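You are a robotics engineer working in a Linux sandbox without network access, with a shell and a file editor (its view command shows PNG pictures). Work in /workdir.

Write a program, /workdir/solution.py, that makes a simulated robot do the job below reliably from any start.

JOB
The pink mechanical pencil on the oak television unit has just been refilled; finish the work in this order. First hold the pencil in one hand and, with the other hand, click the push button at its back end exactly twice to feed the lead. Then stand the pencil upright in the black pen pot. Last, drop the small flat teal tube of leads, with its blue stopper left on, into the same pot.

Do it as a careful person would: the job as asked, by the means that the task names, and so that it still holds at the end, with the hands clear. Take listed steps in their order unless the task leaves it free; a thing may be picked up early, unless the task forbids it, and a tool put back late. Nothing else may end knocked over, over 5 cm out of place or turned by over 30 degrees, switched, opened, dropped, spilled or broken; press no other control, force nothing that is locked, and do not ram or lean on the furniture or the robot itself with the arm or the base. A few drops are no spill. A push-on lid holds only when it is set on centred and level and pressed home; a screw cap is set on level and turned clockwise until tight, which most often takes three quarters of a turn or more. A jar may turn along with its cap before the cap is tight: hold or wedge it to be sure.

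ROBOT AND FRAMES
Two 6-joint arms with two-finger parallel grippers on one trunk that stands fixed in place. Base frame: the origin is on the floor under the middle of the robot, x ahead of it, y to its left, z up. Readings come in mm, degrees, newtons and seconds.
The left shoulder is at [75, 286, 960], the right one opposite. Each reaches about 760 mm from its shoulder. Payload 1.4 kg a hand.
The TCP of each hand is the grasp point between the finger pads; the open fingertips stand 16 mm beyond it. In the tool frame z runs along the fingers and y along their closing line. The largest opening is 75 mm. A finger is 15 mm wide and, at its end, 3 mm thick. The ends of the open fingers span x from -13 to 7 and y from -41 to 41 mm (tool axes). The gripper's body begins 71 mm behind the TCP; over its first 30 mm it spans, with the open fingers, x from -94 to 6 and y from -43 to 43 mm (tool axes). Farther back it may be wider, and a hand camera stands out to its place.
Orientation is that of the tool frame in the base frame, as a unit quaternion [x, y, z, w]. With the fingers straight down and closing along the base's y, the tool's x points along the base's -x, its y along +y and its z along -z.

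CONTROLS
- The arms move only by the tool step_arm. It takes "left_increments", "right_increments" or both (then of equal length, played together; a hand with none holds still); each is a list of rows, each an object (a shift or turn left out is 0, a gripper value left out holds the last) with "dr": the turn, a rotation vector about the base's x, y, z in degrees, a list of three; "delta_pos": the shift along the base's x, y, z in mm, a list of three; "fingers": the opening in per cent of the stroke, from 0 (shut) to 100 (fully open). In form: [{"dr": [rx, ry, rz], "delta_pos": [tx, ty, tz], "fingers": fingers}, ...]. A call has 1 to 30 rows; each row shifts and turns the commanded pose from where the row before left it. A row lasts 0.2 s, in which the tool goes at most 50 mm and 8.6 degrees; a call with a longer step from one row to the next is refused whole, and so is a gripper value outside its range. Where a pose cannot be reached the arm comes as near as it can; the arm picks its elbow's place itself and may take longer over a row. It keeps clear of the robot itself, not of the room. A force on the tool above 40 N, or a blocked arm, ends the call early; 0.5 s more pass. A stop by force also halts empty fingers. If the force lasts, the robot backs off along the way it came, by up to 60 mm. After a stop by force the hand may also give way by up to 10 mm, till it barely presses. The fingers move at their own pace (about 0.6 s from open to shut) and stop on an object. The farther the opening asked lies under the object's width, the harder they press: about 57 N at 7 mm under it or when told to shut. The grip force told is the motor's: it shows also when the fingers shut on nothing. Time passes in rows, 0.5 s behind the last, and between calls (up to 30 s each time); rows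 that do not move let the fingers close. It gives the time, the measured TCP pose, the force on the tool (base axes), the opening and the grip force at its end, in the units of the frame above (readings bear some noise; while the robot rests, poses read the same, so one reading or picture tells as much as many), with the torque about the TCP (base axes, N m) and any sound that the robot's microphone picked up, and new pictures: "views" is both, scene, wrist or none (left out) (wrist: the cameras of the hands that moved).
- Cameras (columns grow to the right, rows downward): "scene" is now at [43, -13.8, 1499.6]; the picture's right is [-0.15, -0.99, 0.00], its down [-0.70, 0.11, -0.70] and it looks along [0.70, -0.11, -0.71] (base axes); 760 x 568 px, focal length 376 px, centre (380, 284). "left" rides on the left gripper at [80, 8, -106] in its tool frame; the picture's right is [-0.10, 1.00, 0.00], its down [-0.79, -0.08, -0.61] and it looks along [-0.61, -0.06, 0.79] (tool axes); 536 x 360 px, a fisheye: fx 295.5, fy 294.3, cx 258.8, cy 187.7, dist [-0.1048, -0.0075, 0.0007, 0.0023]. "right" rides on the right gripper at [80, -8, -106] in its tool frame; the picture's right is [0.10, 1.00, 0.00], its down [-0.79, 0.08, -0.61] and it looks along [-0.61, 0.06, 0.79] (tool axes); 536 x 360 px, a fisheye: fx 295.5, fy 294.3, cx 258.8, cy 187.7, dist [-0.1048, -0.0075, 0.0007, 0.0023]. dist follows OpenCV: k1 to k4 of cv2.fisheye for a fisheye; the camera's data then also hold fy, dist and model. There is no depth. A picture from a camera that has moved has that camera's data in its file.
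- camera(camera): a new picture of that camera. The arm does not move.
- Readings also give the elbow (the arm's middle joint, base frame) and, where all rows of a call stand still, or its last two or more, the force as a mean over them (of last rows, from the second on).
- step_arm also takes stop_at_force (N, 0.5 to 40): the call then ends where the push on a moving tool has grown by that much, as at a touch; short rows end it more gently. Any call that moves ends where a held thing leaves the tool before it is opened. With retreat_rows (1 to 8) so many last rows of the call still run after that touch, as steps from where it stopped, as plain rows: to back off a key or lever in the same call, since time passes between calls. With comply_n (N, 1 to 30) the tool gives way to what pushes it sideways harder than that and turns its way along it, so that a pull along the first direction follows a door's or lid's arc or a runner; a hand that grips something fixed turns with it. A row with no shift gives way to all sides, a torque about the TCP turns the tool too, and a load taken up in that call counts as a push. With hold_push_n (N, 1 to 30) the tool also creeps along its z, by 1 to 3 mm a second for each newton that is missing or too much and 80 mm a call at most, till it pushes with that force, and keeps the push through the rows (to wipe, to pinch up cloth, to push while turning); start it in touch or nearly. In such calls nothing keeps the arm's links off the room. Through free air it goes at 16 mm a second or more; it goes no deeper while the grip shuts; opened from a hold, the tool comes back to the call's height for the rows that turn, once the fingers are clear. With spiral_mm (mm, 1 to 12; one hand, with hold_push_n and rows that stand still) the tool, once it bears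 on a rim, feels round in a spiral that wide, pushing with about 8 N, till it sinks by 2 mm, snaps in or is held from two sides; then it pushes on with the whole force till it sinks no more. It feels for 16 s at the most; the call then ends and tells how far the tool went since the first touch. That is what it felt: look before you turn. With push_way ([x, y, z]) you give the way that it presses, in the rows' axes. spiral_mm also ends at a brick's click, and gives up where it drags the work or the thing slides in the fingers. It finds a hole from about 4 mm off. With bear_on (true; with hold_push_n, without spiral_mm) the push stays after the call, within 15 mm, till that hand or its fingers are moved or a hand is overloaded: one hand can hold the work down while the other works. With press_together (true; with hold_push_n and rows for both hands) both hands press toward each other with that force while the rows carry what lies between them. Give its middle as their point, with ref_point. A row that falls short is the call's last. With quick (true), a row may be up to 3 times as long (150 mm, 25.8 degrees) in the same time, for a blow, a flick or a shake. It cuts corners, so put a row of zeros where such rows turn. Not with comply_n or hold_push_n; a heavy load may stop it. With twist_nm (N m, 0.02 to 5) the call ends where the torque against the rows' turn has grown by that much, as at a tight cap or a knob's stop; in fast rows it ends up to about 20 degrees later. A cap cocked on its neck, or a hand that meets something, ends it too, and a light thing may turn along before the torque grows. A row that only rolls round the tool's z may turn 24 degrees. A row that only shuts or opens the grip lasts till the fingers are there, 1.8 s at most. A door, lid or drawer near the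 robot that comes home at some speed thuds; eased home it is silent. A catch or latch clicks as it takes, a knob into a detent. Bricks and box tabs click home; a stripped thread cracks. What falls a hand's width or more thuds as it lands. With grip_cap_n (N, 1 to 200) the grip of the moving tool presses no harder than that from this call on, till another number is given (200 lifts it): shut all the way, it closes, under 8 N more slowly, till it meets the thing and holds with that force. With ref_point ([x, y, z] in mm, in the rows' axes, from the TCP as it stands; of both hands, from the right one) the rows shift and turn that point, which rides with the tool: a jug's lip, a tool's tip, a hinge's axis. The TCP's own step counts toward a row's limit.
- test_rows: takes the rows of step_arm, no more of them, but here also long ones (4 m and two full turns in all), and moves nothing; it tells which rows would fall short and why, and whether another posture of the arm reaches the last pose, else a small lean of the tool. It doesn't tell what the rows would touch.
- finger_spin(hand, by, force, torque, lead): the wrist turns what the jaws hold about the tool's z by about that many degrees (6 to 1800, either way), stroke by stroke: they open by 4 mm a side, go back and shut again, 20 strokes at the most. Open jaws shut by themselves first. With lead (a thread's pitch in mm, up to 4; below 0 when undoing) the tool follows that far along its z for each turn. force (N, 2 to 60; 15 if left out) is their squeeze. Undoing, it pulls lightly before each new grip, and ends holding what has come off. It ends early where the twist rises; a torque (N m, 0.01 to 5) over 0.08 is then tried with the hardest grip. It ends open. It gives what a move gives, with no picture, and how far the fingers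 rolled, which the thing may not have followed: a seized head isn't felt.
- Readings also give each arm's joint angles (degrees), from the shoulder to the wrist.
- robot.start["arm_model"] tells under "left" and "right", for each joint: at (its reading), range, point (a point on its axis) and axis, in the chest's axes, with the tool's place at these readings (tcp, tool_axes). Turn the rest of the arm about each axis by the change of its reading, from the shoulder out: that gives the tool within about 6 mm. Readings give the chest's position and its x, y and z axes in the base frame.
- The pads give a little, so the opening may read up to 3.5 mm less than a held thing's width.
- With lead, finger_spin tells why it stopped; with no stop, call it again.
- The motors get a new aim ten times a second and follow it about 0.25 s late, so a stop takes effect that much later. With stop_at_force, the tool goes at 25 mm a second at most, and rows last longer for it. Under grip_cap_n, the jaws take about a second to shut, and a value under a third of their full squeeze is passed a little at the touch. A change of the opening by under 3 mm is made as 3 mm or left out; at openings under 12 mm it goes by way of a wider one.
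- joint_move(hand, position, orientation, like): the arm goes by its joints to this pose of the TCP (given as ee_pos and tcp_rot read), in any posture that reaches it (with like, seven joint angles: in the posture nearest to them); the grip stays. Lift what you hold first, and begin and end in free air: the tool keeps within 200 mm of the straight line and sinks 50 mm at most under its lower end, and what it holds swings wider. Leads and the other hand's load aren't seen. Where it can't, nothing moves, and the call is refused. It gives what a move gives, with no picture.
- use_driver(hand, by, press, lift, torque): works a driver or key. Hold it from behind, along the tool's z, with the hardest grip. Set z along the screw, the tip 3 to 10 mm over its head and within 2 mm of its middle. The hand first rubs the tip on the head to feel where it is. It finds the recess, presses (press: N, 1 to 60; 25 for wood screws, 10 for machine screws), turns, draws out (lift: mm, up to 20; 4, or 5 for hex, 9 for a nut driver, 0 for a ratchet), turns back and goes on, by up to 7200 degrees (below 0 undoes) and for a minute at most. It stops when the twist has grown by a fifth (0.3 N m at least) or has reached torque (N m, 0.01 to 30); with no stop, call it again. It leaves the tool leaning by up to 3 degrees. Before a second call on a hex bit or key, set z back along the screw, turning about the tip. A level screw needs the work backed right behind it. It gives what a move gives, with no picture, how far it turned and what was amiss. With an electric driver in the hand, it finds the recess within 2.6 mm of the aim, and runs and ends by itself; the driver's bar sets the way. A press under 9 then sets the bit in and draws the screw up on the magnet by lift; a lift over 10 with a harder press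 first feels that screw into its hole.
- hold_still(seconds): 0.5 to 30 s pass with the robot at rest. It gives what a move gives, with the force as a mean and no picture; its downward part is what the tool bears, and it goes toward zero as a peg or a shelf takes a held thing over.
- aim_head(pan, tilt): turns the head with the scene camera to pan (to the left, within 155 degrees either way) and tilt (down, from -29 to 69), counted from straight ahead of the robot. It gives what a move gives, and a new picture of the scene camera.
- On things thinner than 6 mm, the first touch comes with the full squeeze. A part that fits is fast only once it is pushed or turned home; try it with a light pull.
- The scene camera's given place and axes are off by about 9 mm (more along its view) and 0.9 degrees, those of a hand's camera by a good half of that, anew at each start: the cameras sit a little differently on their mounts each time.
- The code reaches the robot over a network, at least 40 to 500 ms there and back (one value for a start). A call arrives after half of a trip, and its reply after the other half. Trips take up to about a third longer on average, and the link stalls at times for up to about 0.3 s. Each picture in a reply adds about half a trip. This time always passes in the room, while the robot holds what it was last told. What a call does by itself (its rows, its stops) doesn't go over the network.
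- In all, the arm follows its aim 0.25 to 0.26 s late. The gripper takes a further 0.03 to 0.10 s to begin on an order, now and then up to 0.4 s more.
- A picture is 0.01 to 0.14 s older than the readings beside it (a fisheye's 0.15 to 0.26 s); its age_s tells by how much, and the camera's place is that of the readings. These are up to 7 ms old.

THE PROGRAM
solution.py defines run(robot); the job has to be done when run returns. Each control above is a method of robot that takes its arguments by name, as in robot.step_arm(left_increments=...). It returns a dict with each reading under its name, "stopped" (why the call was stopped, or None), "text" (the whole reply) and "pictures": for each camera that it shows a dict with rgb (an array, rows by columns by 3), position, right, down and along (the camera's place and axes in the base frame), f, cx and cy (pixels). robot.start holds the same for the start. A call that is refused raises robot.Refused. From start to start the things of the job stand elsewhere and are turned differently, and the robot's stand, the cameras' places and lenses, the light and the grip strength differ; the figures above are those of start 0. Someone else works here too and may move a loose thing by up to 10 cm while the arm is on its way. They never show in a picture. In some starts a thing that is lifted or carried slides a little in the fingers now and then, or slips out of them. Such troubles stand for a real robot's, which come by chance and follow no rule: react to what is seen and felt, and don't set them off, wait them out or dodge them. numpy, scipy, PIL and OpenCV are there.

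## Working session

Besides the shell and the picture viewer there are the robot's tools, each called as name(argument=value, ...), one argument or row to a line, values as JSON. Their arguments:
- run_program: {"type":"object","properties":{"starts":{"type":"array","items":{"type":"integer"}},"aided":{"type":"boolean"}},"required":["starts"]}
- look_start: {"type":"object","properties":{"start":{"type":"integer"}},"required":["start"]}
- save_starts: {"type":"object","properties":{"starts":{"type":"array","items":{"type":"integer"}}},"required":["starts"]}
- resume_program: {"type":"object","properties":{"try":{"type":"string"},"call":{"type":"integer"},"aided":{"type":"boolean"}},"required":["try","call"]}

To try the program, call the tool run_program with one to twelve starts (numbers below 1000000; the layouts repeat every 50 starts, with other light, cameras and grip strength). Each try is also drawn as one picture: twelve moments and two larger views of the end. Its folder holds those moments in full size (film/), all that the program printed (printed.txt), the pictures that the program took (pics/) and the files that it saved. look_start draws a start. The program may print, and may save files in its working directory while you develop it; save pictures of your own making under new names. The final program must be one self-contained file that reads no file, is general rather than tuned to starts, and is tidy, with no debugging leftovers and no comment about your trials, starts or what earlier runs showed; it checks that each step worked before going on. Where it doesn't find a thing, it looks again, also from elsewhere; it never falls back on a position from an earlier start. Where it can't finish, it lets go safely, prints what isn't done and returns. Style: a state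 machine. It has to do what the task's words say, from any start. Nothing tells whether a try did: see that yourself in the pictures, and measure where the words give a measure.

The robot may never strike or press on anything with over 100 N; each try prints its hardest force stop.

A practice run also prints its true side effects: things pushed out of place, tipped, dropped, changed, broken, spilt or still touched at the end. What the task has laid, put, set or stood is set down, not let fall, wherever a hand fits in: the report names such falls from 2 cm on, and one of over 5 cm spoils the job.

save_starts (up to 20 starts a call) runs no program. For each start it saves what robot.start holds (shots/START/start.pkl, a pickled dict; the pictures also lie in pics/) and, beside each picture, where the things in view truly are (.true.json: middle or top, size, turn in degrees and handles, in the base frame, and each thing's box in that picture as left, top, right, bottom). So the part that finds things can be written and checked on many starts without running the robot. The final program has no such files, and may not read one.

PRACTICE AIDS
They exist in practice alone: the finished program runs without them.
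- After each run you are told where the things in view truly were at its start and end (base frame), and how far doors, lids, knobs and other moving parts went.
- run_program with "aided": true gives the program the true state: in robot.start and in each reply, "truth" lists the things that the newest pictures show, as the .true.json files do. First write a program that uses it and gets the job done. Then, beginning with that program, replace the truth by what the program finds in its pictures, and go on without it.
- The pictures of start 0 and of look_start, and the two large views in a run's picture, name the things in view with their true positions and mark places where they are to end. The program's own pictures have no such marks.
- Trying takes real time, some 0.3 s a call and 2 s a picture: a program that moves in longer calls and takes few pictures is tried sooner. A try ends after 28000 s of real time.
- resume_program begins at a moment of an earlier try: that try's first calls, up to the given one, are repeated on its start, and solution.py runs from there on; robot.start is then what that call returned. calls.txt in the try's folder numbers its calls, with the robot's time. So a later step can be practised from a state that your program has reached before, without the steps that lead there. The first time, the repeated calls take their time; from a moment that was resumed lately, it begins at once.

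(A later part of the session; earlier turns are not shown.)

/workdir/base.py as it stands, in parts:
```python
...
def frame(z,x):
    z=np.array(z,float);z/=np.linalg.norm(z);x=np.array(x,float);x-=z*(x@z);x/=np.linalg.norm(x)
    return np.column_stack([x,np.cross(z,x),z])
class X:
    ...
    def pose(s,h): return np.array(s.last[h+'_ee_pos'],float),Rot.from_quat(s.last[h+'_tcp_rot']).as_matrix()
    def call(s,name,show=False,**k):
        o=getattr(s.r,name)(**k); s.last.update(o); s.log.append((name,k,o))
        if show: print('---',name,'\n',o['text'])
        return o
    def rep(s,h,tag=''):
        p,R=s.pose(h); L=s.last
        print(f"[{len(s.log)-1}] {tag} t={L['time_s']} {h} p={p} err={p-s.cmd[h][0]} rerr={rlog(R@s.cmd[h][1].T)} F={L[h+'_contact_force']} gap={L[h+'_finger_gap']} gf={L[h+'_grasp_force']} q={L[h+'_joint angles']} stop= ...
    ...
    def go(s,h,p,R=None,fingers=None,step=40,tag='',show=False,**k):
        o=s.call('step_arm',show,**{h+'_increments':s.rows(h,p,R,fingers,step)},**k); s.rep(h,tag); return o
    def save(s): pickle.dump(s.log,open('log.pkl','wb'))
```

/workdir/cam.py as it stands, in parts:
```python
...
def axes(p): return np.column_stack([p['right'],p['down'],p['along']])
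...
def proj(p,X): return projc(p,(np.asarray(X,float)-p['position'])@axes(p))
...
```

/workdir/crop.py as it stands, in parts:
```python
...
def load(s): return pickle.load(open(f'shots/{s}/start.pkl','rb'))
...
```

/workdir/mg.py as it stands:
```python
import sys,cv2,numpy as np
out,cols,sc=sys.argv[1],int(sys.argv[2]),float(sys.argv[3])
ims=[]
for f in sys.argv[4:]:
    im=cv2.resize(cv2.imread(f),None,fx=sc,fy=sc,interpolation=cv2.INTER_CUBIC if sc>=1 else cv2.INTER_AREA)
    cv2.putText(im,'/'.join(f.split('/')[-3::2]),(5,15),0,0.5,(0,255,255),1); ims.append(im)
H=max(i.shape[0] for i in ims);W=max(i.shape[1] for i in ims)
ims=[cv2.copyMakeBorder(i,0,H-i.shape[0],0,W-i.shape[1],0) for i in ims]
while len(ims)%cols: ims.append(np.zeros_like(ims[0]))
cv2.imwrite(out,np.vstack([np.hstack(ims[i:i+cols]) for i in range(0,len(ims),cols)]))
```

View /workdir/v/a.png

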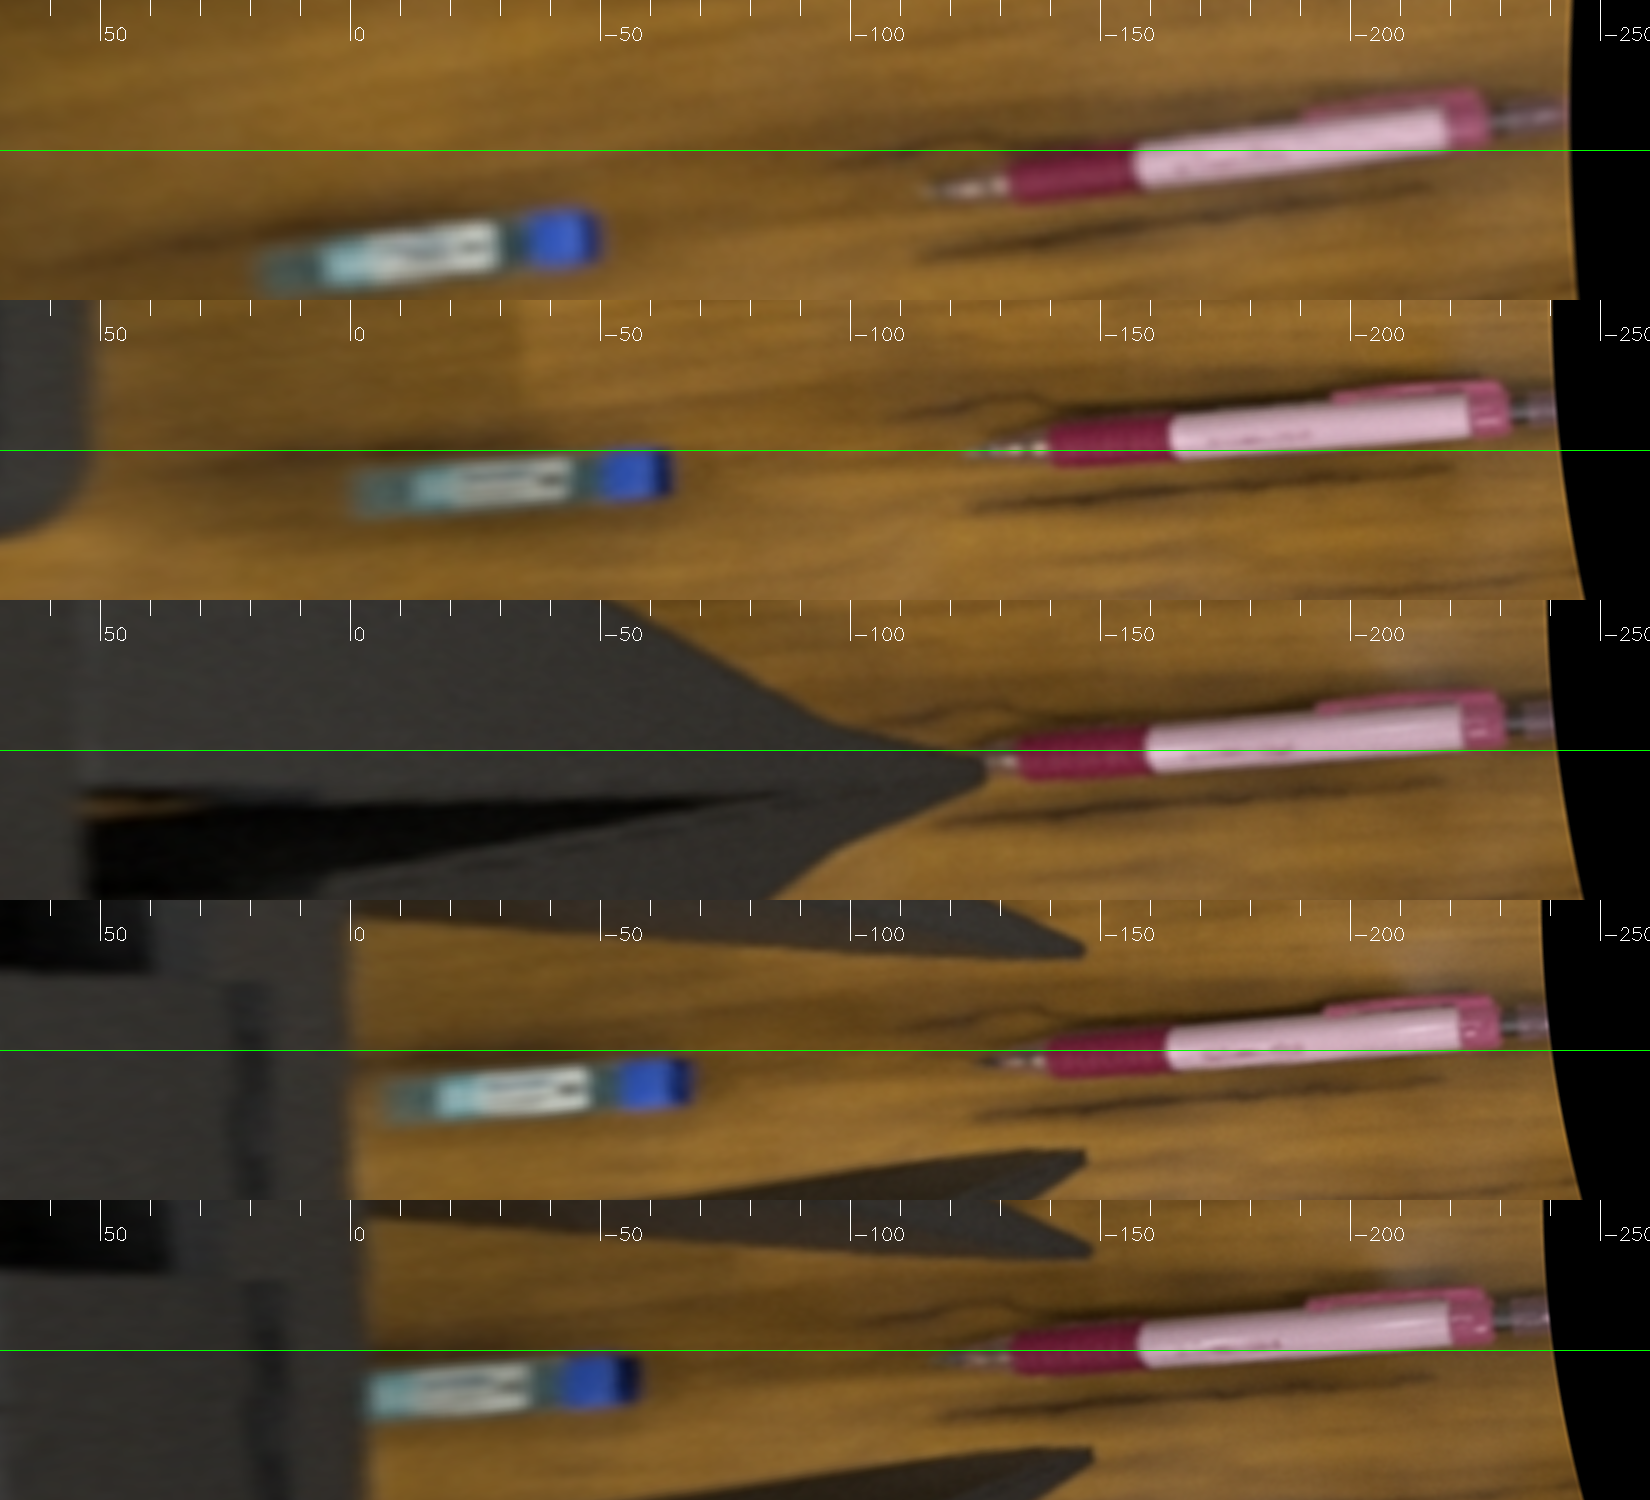

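```bash
cd /workdir; python3 - <<'E'
from cam import *
from scipy.optimize import least_squares
L=pickle.load(open('runs/005_start0/log.pkl','rb'))
p=L[8][2]['pictures']['right']
im=p['rgb']
cv2.imwrite('v/a.png',cv2.resize(im,None,fx=3,fy=3,interpolation=cv2.INTER_CUBIC)[...,::-1])
print({k:v for k,v in p.items() if k!='rgb'}, L[8][2].keys())
t=L[7][2]; R=Rot.from_quat(t['right_tcp_rot']).as_matrix(); P=np.array(t['right_ee_pos'])
print((p['position']-P)@R, R.T@axes(p))
for X in [(0,0,0),(7,0,16),(-13,0,16),(0,0,16)]: print(X,proj(p,P+R@X))
for i in (4,5):
    p=L[i][2]['pictures']['right'];t=L[i][2]; R=Rot.from_quat(t['right_tcp_rot']).as_matrix(); P=np.array(t['right_ee_pos'])
    print((p['position']-P)@R,p['age_s'])
    for X in [(7,37.5,16),(7,-37.5,16),(7,41,16),(7,-41,16)]: print(X,proj(p,P+R@X))
E
```

```text
{'position': array([ 505.8, -239.3,  909.9]), 'right': array([-1. , -0.1, -0. ]), 'down': array([-0.1,  0.8,  0.6]), 'along': array([-0.1,  0.6, -0.8]), 'f': 295.5, 'cx': 258.8, 'cy': 187.7, 'fy': 294.3, 'dist': array([-0.1, -0. ,  0. ,  0. ]), 'model': 'fisheye', 'age_s': 0.227} dict_keys(['stopped', 'text', 'taken', 'truth', 'pictures'])
[  79.8   -7.4 -105.7] [[ 0.1 -0.8 -0.6]
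 [ 1.   0.1  0.1]
 [ 0.  -0.6  0.8]]
(0, 0, 0) [258.3 184.9]
(7, 0, 16) [259.9 153.4]
(-13, 0, 16) [256.  186.1]
(0, 0, 16) [258.4 165.4]
[  79.5   -7.2 -105.1] 0.255
(7, 37.5, 16) [334.3 160.6]
(7, -37.5, 16) [182.7 147.6]
(7, 41, 16) [340.7 161.3]
(7, -41, 16) [175.9 147.2]
[  79.6   -7.5 -105.8] 0.251
(7, 37.5, 16) [333.9 160.2]
(7, -37.5, 16) [183.  147.5]
(7, 41, 16) [340.3 161. ]
(7, -41, 16) [176.3 147.1]
```

```bash
cd /workdir; cat > e2.py <<'E'
def run(robot):
    x=X(robot)
    def tr():
        for t in x.last['truth']:
            if 'pencil' in t['name']: print('     ',t['name'],t['centre'],t.get('tilt'),t.get('yaw'),t.get('handles'),t.get('axis'),t.get('now'))
    def still(h,n=3,fingers=None,**k):
        row={'delta_pos':[0,0,0]}
        if fingers is not None: row['fingers']=fingers
        o=x.call('step_arm',k.pop('show',False),**{h+'_increments':[row]*n},**k); x.rep(h,'still'); return o
    try:
        D=frame([0,0,-1],[-1,0,0])
        x.go('left',[230,420,1000],D)
        T={t['name']:t for t in x.last['truth']}
        c=np.array([500,-161.])
        G=frame([0,0,-1],[0,-1,0])
        x.go('right',[c[0]-40,c[1],900],G)
        x.go('right',[c[0],c[1],750],G,fingers=45)
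        still('right'); x.call('camera',camera='right')
        still('right',10,hold_push_n=3,show=True)
        x.call('camera',camera='right')
        still('right',10,hold_push_n=3,show=True)
        x.call('camera',camera='right')
        still('right',3)
        still('right',5,fingers=0,show=True)
        x.call('camera',camera='right');tr()
        x.cmd['right']=x.pose('right')
        x.go('right',x.cmd['right'][0]+[0,0,40],G,step=10)
        still('right');x.call('camera',camera='right');tr()
        x.go('right',[450,0,880],frame([0,0,-1],[-1,0,0]))
        still('right');x.call('camera',camera='right');tr()
        x.go('left',[380,200,900],frame([0.3,-1,-0.7],[0,0,-1]))
        still('left');x.call('camera',camera='left');tr()
        x.call('camera',camera='scene')
    finally: x.save()
E
cat base.py e2.py > solution.py
```

```text
(no output)
```

run_program(
  starts=[0],
  aided=true,
)

```text
start 0: the program ran to its end; ended at 29 s after 22 calls; force stops 0; side effects: pencil is still touched; picture: runs/006_start0/film.png
truly, at the start (base frame, mm): mechanical pencil middle [500.0, -161.0, 716.0], turned 0.0 degrees; pen pot middle [614.0, 230.0, 759.0], turned -87.0 degrees; lead tube middle [500.0, 14.0, 713.0], turned 0.0 degrees
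truly, at the end (base frame, mm): mechanical pencil middle [460.0, -45.0, 822.0], turned -69.0 degrees; pink pencil button middle [396.0, -68.0, 822.0], slid to -0.0 (shut 0.0, open 3.0); pen pot middle [614.0, 230.0, 759.0], turned -87.0 degrees; lead tube middle [500.0, 14.0, 713.0], turned 0.0 degrees; pencil cap middle [392.0, -70.0, 821.0], turned -69.0 degrees; lead tube cap middle [500.0, -20.0, 713.0], turned 0.0 degrees; paper sheet middle [779.0, -105.0, 710.0], its own corners [[671.0, 41.0, 710.0], [678.0, -256.0, 710.0], [888.0, -250.0, 710.0], [881.0, 47.0, 710.0]], 100% lying open; book middle [442.0, -38.0, 487.0], turned -90.0 degrees; book middle [442.0, -74.0, 487.0], turned -90.0 degrees; book middle [442.0, -2.0, 487.0], turned -90.0 degrees; book middle [442.0, 34.0, 487.0], turned -90.0 degrees; book middle [442.0, 70.0, 487.0], turned -90.0 degrees
truly, parts that move: pink pencil button slides from 0 (shut) to 3 (open) mm: -0 at the start, -0 to -0 on the way, -0 at the end; wood door turns from 0 (shut) to 100 (open) degrees: 0 at the start, 0 to 0 on the way, 0 at the end
lbow: [293.1, -200.9, 1084.0]
right joints allow a turn about the tool's z of: [190.0, -50.0]
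chest position: [-0.1, -0.1, 959.9]
chest axes: [[1.0, 0.0, 0.0002], [0.0, 1.0, 0.0], [-0.0002, 0.0, 1.0]]
head pan, tilt: [-8.8, 45.3]
[11] still t=17.4 right p=[ 492.3 -159.7  726.5] err=[ -7.7   1.3 -23.5] rerr=[-0.2  1.4 -0.5] F=[-3.3, 0.0, 6.9] gap=9.6 gf=56.6 q=[23.0, 61.9, 0.0, 69.7, 49.7, 89.7, -66.5] stop=None snd=None
      mechanical pencil [488.0, -162.0, 715.0] 90 -4.0 None None None
      pink pencil button [482.0, -229.0, 715.0] None None [[481.0, -241.0, 715.0]] [0.07, 1.0, 0.0] -0.0
      pencil cap [481.0, -233.0, 715.0] 90 -4.0 None None None
[13]  t=19.1 right p=[ 497.1 -160.1  743.4] err=[  4.8  -0.4 -23.1] rerr=[ 0.2 -0.4  0.2] F=[1.9, 1.0, -2.0] gap=9.4 gf=56.5 q=[22.8, 59.0, 0.0, 71.2, 49.4, 89.9, -67.4] stop=None snd=None
[14] still t=20.3 right p=[ 497.  -160.1  743.4] err=[  4.7  -0.4 -23.1] rerr=[ 0.3 -0.3  0.1] F=[-0.3, 0.0, -1.4] gap=9.6 gf=57.1 q=[22.8, 59.0, 0.0, 71.1, 49.5, 89.9, -67.4] stop=None snd=None
      mechanical pencil [493.0, -162.0, 732.0] 91 -3.0 None None None
      pink pencil button [488.0, -230.0, 732.0] None None [[487.0, -241.0, 731.0]] [0.06, 1.0, 0.01] -0.0
      pencil cap [487.0, -234.0, 732.0] 91 -3.0 None None None
[16]  t=23.1 right p=[464.3 -48.  828.8] err=[ 14.3 -48.  -51.2] rerr=[-1.4  0.7 25. ] F=[-2.0, -1.3, 0.6] gap=9.6 gf=57.1 q=[31.7, 75.7, 0.0, 18.1, 87.2, 91.1, 6.8] stop=None snd=None
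[17] still t=24.3 right p=[466.  -47.1 824.3] err=[ 16.  -47.1 -55.7] rerr=[-1.3  0.5 25. ] F=[3.1, 0.7, -2.1] gap=9.6 gf=56.8 q=[31.7, 77.0, 0.0, 16.5, 87.3, 91.1, 6.8] stop=None snd=None
      mechanical pencil [481.0, -32.0, 839.0] 96 -67.0 None None None
      pink pencil button [417.0, -55.0, 833.0] None None [[407.0, -59.0, 831.0]] [0.93, 0.35, 0.11] -0.0
      pencil cap [414.0, -57.0, 832.0] 96 -67.0 None None None
[19]  t=27.6 left p=[379.6 202.8 903.4] err=[-0.4  2.8  3.4] rerr=[0.4 0.2 0.7] F=[-4.1, -0.2, 1.3] gap=75.0 gf=0.2 q=[-2.0, 3.8, 0.0, 128.6, 26.3, 37.3, -64.0] stop=None snd=None
[20] still t=28.9 left p=[379.6 202.8 903.3] err=[-0.4  2.8  3.3] rerr=[0.6 0.1 0.8] F=[-2.4, -0.6, 0.7] gap=75.0 gf=0.0 q=[-2.0, 3.8, 0.0, 128.6, 26.3, 37.3, -64.0] stop=None snd=None
      mechanical pencil [460.0, -45.0, 822.0] 91 -69.0 None None None
      pink pencil button [396.0, -68.0, 822.0] None None [[385.0, -72.0, 821.0]] [0.93, 0.36, 0.01] -0.0
      pencil cap [392.0, -70.0, 821.0] 91 -69.0 None None None
```

```bash
cd /workdir; grep -v -E "^(left_|chest|head|right_elbow|right joints)" runs/006_start0/printed.txt | head -70; P=runs/006_start0/pics; ls $P; python3 mg.py v/a.png 3 1.2 $(ls $P/*.png | tail -n +4)
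```

```text
[1]  t=2.4 left p=[226.4 420.7 999.5] err=[-3.6  0.7 -0.5] rerr=[0.6 0.3 0. ] F=[0.2, -2.8, -0.5] gap=75.0 gf=0.0 q=[-29.4, -6.3, 0.0, 106.2, 80.2, 90.7, -29.4] stop=None snd=None
[2]  t=5.5 right p=[ 457.7 -160.3  901.5] err=[-2.3  0.7  1.5] rerr=[ 0.3 -0.3 -0.3] F=[-6.9, -3.9, -2.0] gap=75.0 gf=0.0 q=[24.7, 38.8, 0.0, 70.4, 70.5, 89.8, -65.0] stop=None snd=None
[3]  t=6.9 right p=[ 496.7 -160.7  753.7] err=[-3.3  0.3  3.7] rerr=[ 0.   0.3 -0.3] F=[-7.9, -2.4, 2.2] gap=33.8 gf=0.0 q=[22.7, 58.5, 0.0, 69.6, 52.2, 89.9, -67.0] stop=None snd=None
[4] still t=8.2 right p=[ 497.  -160.7  753.6] err=[-3.   0.3  3.6] rerr=[ 0.   0.3 -0.3] F=[-5.2, -1.7, 1.0] gap=33.8 gf=0.0 q=[22.7, 58.5, 0.0, 69.6, 52.2, 89.9, -67.0] stop=None snd=None
--- step_arm 
 time_s: 11.1
right_ee_pos: [500.3, -159.6, 727.0]
right_tcp_rot: [-0.706, 0.708, 0.0, 0.002]
right_contact_force: [-2.9, -1.2, 3.5]
right_mean force: [-4.8, -1.3, 2.85]
right_wrist_torque: [0.02, 0.03, 0.01]
right_finger_gap: 33.8
right_grasp_force: 0.6
right_joint angles: [22.7, 62.0, 0.0, 69.4, 48.4, 89.9, -67.1]
[6] still t=11.1 right p=[ 500.3 -159.6  727. ] err=[  0.3   1.4 -23. ] rerr=[ 0.2 -0.2 -0.2] F=[-2.9, -1.2, 3.5] gap=33.8 gf=0.6 q=[22.7, 62.0, 0.0, 69.4, 48.4, 89.9, -67.1] stop=None snd=None
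--- step_arm 
 time_s: 13.9
right_ee_pos: [500.2, -159.6, 726.9]
right_tcp_rot: [-0.705, 0.709, 0.0, 0.002]
right_contact_force: [-3.9, -0.1, 6.5]
right_mean force: [-3.92, -1.03, 5.73]
right_wrist_torque: [0.06, 0.08, -0.01]
right_finger_gap: 33.8
right_grasp_force: 0.8
right_joint angles: [22.7, 62.0, 0.0, 69.4, 48.4, 89.9, -67.1]
[8] still t=13.9 right p=[ 500.2 -159.6  726.9] err=[  0.2   1.4 -23.1] rerr=[ 0.2 -0.2 -0.3] F=[-3.9, -0.1, 6.5] gap=33.8 gf=0.8 q=[22.7, 62.0, 0.0, 69.4, 48.4, 89.9, -67.1] stop=None snd=None
[10] still t=15.5 right p=[ 500.3 -159.6  726.9] err=[  0.3   1.4 -23.1] rerr=[ 0.2 -0.2 -0.3] F=[-4.4, -0.6, 6.6] gap=33.8 gf=0.5 q=[22.7, 62.0, 0.0, 69.4, 48.4, 89.9, -67.1] stop=None snd=None
--- step_arm 
 time_s: 17.4
right_ee_pos: [492.3, -159.7, 726.5]
right_tcp_rot: [-0.704, 0.71, 0.007, -0.01]
right_contact_force: [-3.3, 0.0, 6.9]
right_mean force: [-3.48, 0.26, 6.91]
right_wrist_torque: [0.0, 0.06, 0.01]
right_finger_gap: 9.6
right_grasp_force: 56.6
right_joint angles: [23.0, 61.9, 0.0, 69.7, 49.7, 89.7, -66.5]
[11] still t=17.4 right p=[ 492.3 -159.7  726.5] err=[ -7.7   1.3 -23.5] rerr=[-0.2  1.4 -0.5] F=[-3.3, 0.0, 6.9] gap=9.6 gf=56.6 q=[23.0, 61.9, 0.0, 69.7, 49.7, 89.7, -66.5] stop=None snd=None
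      mechanical pencil [488.0, -162.0, 715.0] 90 -4.0 None None None
      pink pencil button [482.0, -229.0, 715.0] None None [[481.0, -241.0, 715.0]] [0.07, 1.0, 0.0] -0.0
      pencil cap [481.0, -233.0, 715.0] 90 -4.0 None None None
[13]  t=19.1 right p=[ 497.1 -160.1  743.4] err=[  4.8  -0.4 -23.1] rerr=[ 0.2 -0.4  0.2] F=[1.9, 1.0, -2.0] gap=9.4 gf=56.5 q=[22.8, 59.0, 0.0, 71.2, 49.4, 89.9, -67.4] stop=None snd=None
[14] still t=20.3 right p=[ 497.  -160.1  743.4] err=[  4.7  -0.4 -23.1] rerr=[ 0.3 -0.3  0.1] F=[-0.3, 0.0, -1.4] gap=9.6 gf=57.1 q=[22.8, 59.0, 0.0, 71.1, 49.5, 89.9, -67.4] stop=None snd=None
      mechanical pencil [493.0, -162.0, 732.0] 91 -3.0 None None None
      pink pencil button [488.0, -230.0, 732.0] None None [[487.0, -241.0, 731.0]] [0.06, 1.0, 0.01] -0.0
      pencil cap [487.0, -234.0, 732.0] 91 -3.0 None None None
[16]  t=23.1 right p=[464.3 -48.  828.8] err=[ 14.3 -48.  -51.2] rerr=[-1.4  0.7 25. ] F=[-2.0, -1.3, 0.6] gap=9.6 gf=57.1 q=[31.7, 75.7, 0.0, 18.1, 87.2, 91.1, 6.8] stop=None snd=None
[17] still t=24.3 right p=[466.  -47.1 824.3] err=[ 16.  -47.1 -55.7] rerr=[-1.3  0.5 25. ] F=[3.1, 0.7, -2.1] gap=9.6 gf=56.8 q=[31.7, 77.0, 0.0, 16.5, 87.3, 91.1, 6.8] stop=None snd=None
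      mechanical pencil [481.0, -32.0, 839.0] 96 -67.0 None None None
      pink pencil button [417.0, -55.0, 833.0] None None [[407.0, -59.0, 831.0]] [0.93, 0.35, 0.11] -0.0
      pencil cap [414.0, -57.0, 832.0] 96 -67.0 None None None
[19]  t=27.6 left p=[379.6 202.8 903.4] err=[-0.4  2.8  3.4] rerr=[0.4 0.2 0.7] F=[-4.1, -0.2, 1.3] gap=75.0 gf=0.2 q=[-2.0, 3.8, 0.0, 128.6, 26.3, 37.3, -64.0] stop=None snd=None
[20] still t=28.9 left p=[379.6 202.8 903.3] err=[-0.4  2.8  3.3] rerr=[0.6 0.1 0.8] F=[-2.4, -0.6, 0.7] gap=75.0 gf=0.0 q=[-2.0, 3.8, 0.0, 128.6, 26.3, 37.3, -64.0] stop=None snd=None
      mechanical pencil [460.0, -45.0, 822.0] 91 -69.0 None None None
      pink pencil button [396.0, -68.0, 822.0] None None [[385.0, -72.0, 821.0]] [0.93, 0.36, 0.01] -0.0
      pencil cap [392.0, -70.0, 821.0] 91 -69.0 None None None
000_left.json
000_left.png
000_right.json
000_right.png
000_scene.json
000_scene.png
006_right.json
006_right.png
009_right.json
009_right.png
011_right.json
011_right.png
015_right.json
015_right.png
018_right.json
018_right.png
022_right.json
022_right.png
026_left.json
026_left.png
027_scene.json
027_scene.png
```

View /workdir/v/a.png

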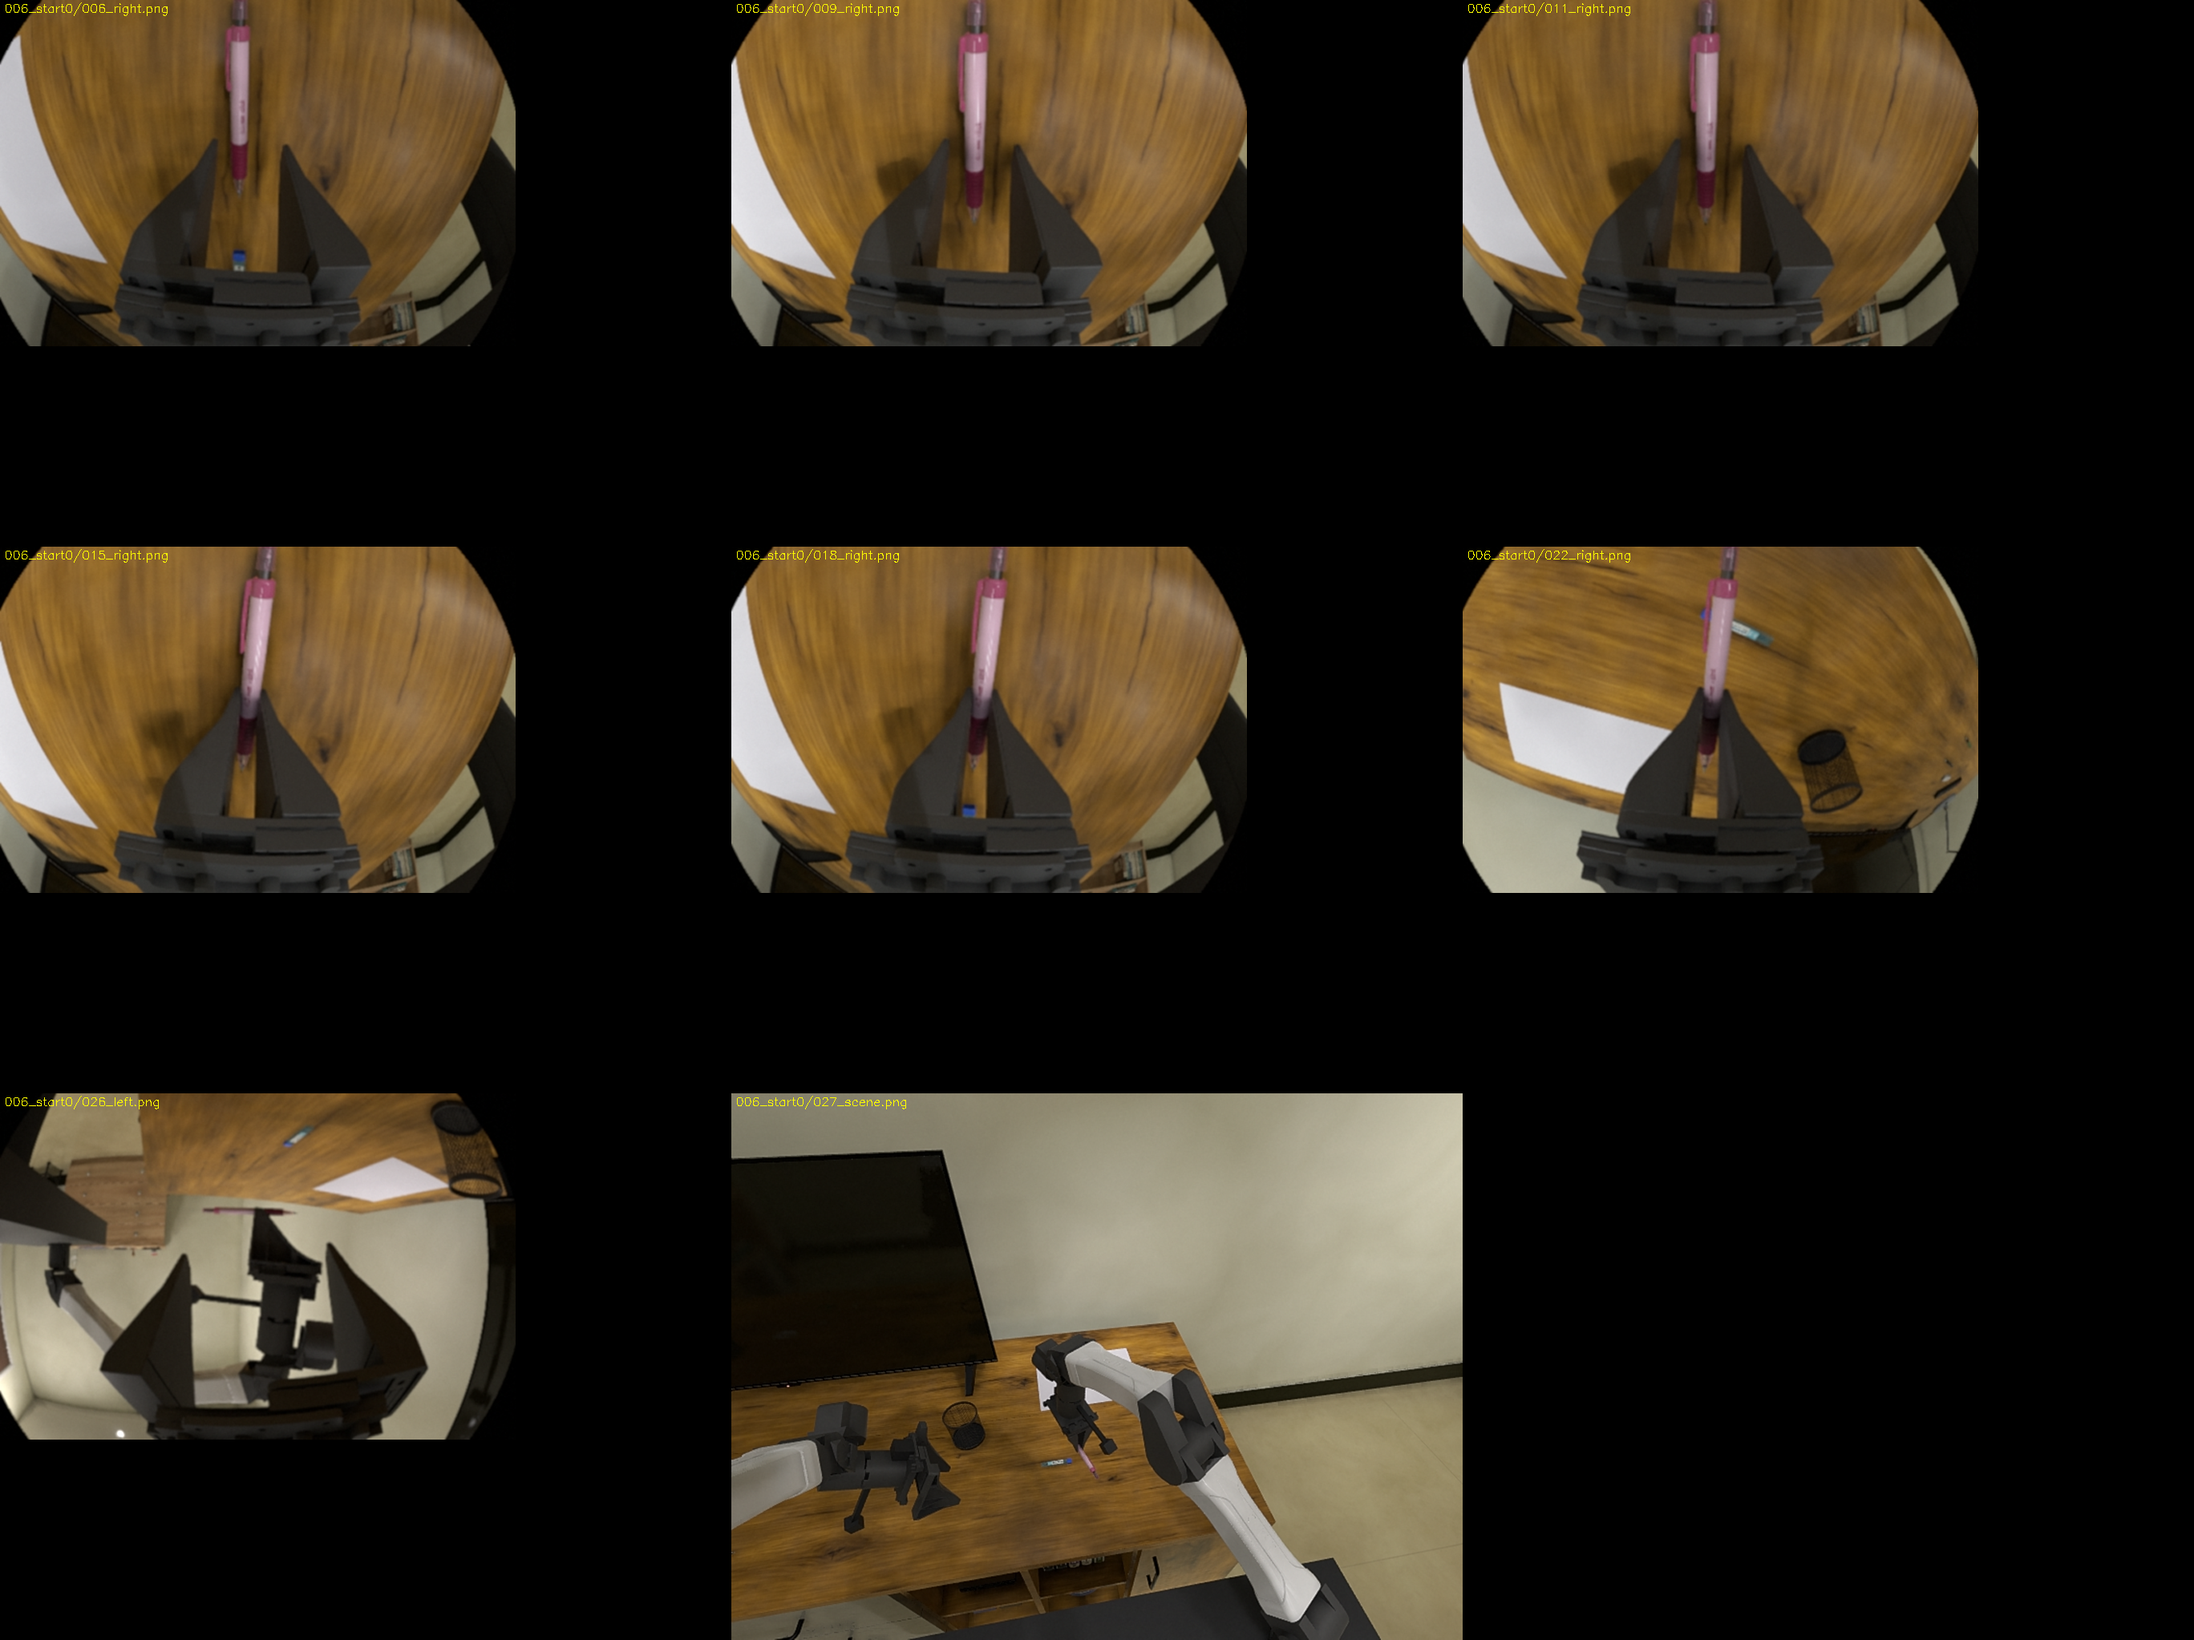

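```bash
cd /workdir; python3 - <<'E'
from cam import *
L=pickle.load(open('runs/006_start0/log.pkl','rb'))
for i,(n,k,o) in enumerate(L):
    if i<11: continue
    s=f'{i} {n} '
    if 'right_ee_pos' in o: s+=f"{o['time_s']} {o['right_ee_pos']} {o['right_joint angles']} {o['stopped']}"
    for t in o.get('truth',[]):
        if t['name']=='mechanical pencil': s+=f" T {t['centre']} {t['tilt']} {t['yaw']}"
    print(s)
print(L[16][2]['text'])
print(L[17][2]['text'])
p=L[21][2]['pictures']['left']
cv2.imwrite('v/a.png',cv2.resize(np.clip((p['rgb'][100:300,170:370,::-1]/255.)**0.6*255,0,255).astype(np.uint8),None,fx=5,fy=5,interpolation=cv2.INTER_CUBIC))
E
```

```text
11 step_arm 17.4 [492.3, -159.7, 726.5] [23.0, 61.9, 0.0, 69.7, 49.7, 89.7, -66.5] None T [488.0, -162.0, 715.0] 90 -4.0
12 camera  T [488.0, -162.0, 715.0] 90 -4.0
13 step_arm 19.1 [497.1, -160.1, 743.4] [22.8, 59.0, 0.0, 71.2, 49.4, 89.9, -67.4] None T [493.0, -162.0, 732.0] 91 -3.0
14 step_arm 20.3 [497.0, -160.1, 743.4] [22.8, 59.0, 0.0, 71.1, 49.5, 89.9, -67.4] None T [493.0, -162.0, 732.0] 91 -3.0
15 camera  T [493.0, -162.0, 732.0] 91 -3.0
16 step_arm 23.1 [464.3, -48.0, 828.8] [31.7, 75.7, 0.0, 18.1, 87.2, 91.1, 6.8] None T [483.0, -31.0, 844.0] 95 -67.0
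17 step_arm 24.3 [466.0, -47.1, 824.3] [31.7, 77.0, 0.0, 16.5, 87.3, 91.1, 6.8] None T [484.0, -30.0, 843.0] 97 -66.0
18 camera  T [481.0, -32.0, 839.0] 96 -67.0
19 step_arm 27.6 [469.4, -44.6, 835.0] [31.7, 75.2, 0.0, 17.5, 86.5, 91.1, 6.8] None T [460.0, -45.0, 822.0] 91 -69.0
20 step_arm 28.9 [469.4, -44.5, 835.0] [31.7, 75.2, 0.0, 17.5, 86.5, 91.1, 6.8] None T [460.0, -45.0, 822.0] 91 -69.0
21 camera  T [460.0, -45.0, 822.0] 91 -69.0
22 camera  T [460.0, -45.0, 822.0] 91 -69.0
time_s: 23.1
left_ee_pos: [227.0, 420.9, 1000.0]
left_tcp_rot: [0.0, 1.0, 0.005, -0.002]
left_contact_force: [-0.6, -2.1, -0.4]
left_wrist_torque: [0.05, 0.04, 0.06]
left_finger_gap: 75.0
left_grasp_force: 0.1
left_joint angles: [-29.5, -6.3, 0.0, 106.0, 80.2, 90.6, -29.5]
left_elbow: [51.9, 295.9, 1222.2]
right_ee_pos: [464.3, -48.0, 828.8]
right_tcp_rot: [-0.216, 0.976, -0.012, -0.006]
right_contact_force: [-2.0, -1.3, 0.6]
right_wrist_torque: [0.05, 0.0, 0.04]
right_finger_gap: 9.6
right_grasp_force: 57.1
right_joint angles: [31.7, 75.7, 0.0, 18.1, 87.2, 91.1, 6.8]
right_elbow: [295.0, -155.0, 1025.0]
right hand out of reach, approached as far as the arm can: row 9 (row 9: joint 4 at its end (1 is at the shoulder); short by 5.0 mm and 2.0 degrees)
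right joints allow a turn about the tool's z of: [110.0, -130.0]
chest position: [-0.1, -0.1, 959.9]
chest axes: [[1.0, 0.0, 0.0], [0.0, 1.0, 0.0], [0.0, 0.0, 1.0]]
head pan, tilt: [-8.8, 45.3]
time_s: 24.3
left_ee_pos: [227.1, 420.9, 1000.1]
left_tcp_rot: [0.0, 1.0, 0.005, -0.002]
left_contact_force: [-1.7, -1.1, -1.9]
left_mean force: [-1.37, -1.28, -1.36]
left_wrist_torque: [0.08, 0.0, 0.03]
left_finger_gap: 75.0
left_grasp_force: 0.2
left_joint angles: [-29.5, -6.3, 0.0, 106.0, 80.2, 90.6, -29.5]
left_elbow: [51.9, 295.9, 1222.2]
right_ee_pos: [466.0, -47.1, 824.3]
right_tcp_rot: [-0.216, 0.976, -0.011, -0.004]
right_contact_force: [3.1, 0.7, -2.1]
right_mean force: [3.17, 1.37, -2.54]
right_wrist_torque: [0.0, 0.12, -0.02]
right_finger_gap: 9.6
right_grasp_force: 56.8
right_joint angles: [31.7, 77.0, 0.0, 16.5, 87.3, 91.1, 6.8]
right_elbow: [296.0, -154.1, 1019.0]
right joints allow a turn about the tool's z of: [110.0, -130.0]
chest position: [-0.0, -0.1, 959.9]
chest axes: [[1.0, 0.0, 0.0], [0.0, 1.0, 0.0], [0.0, 0.0, 1.0]]
head pan, tilt: [-8.8, 45.3]
```

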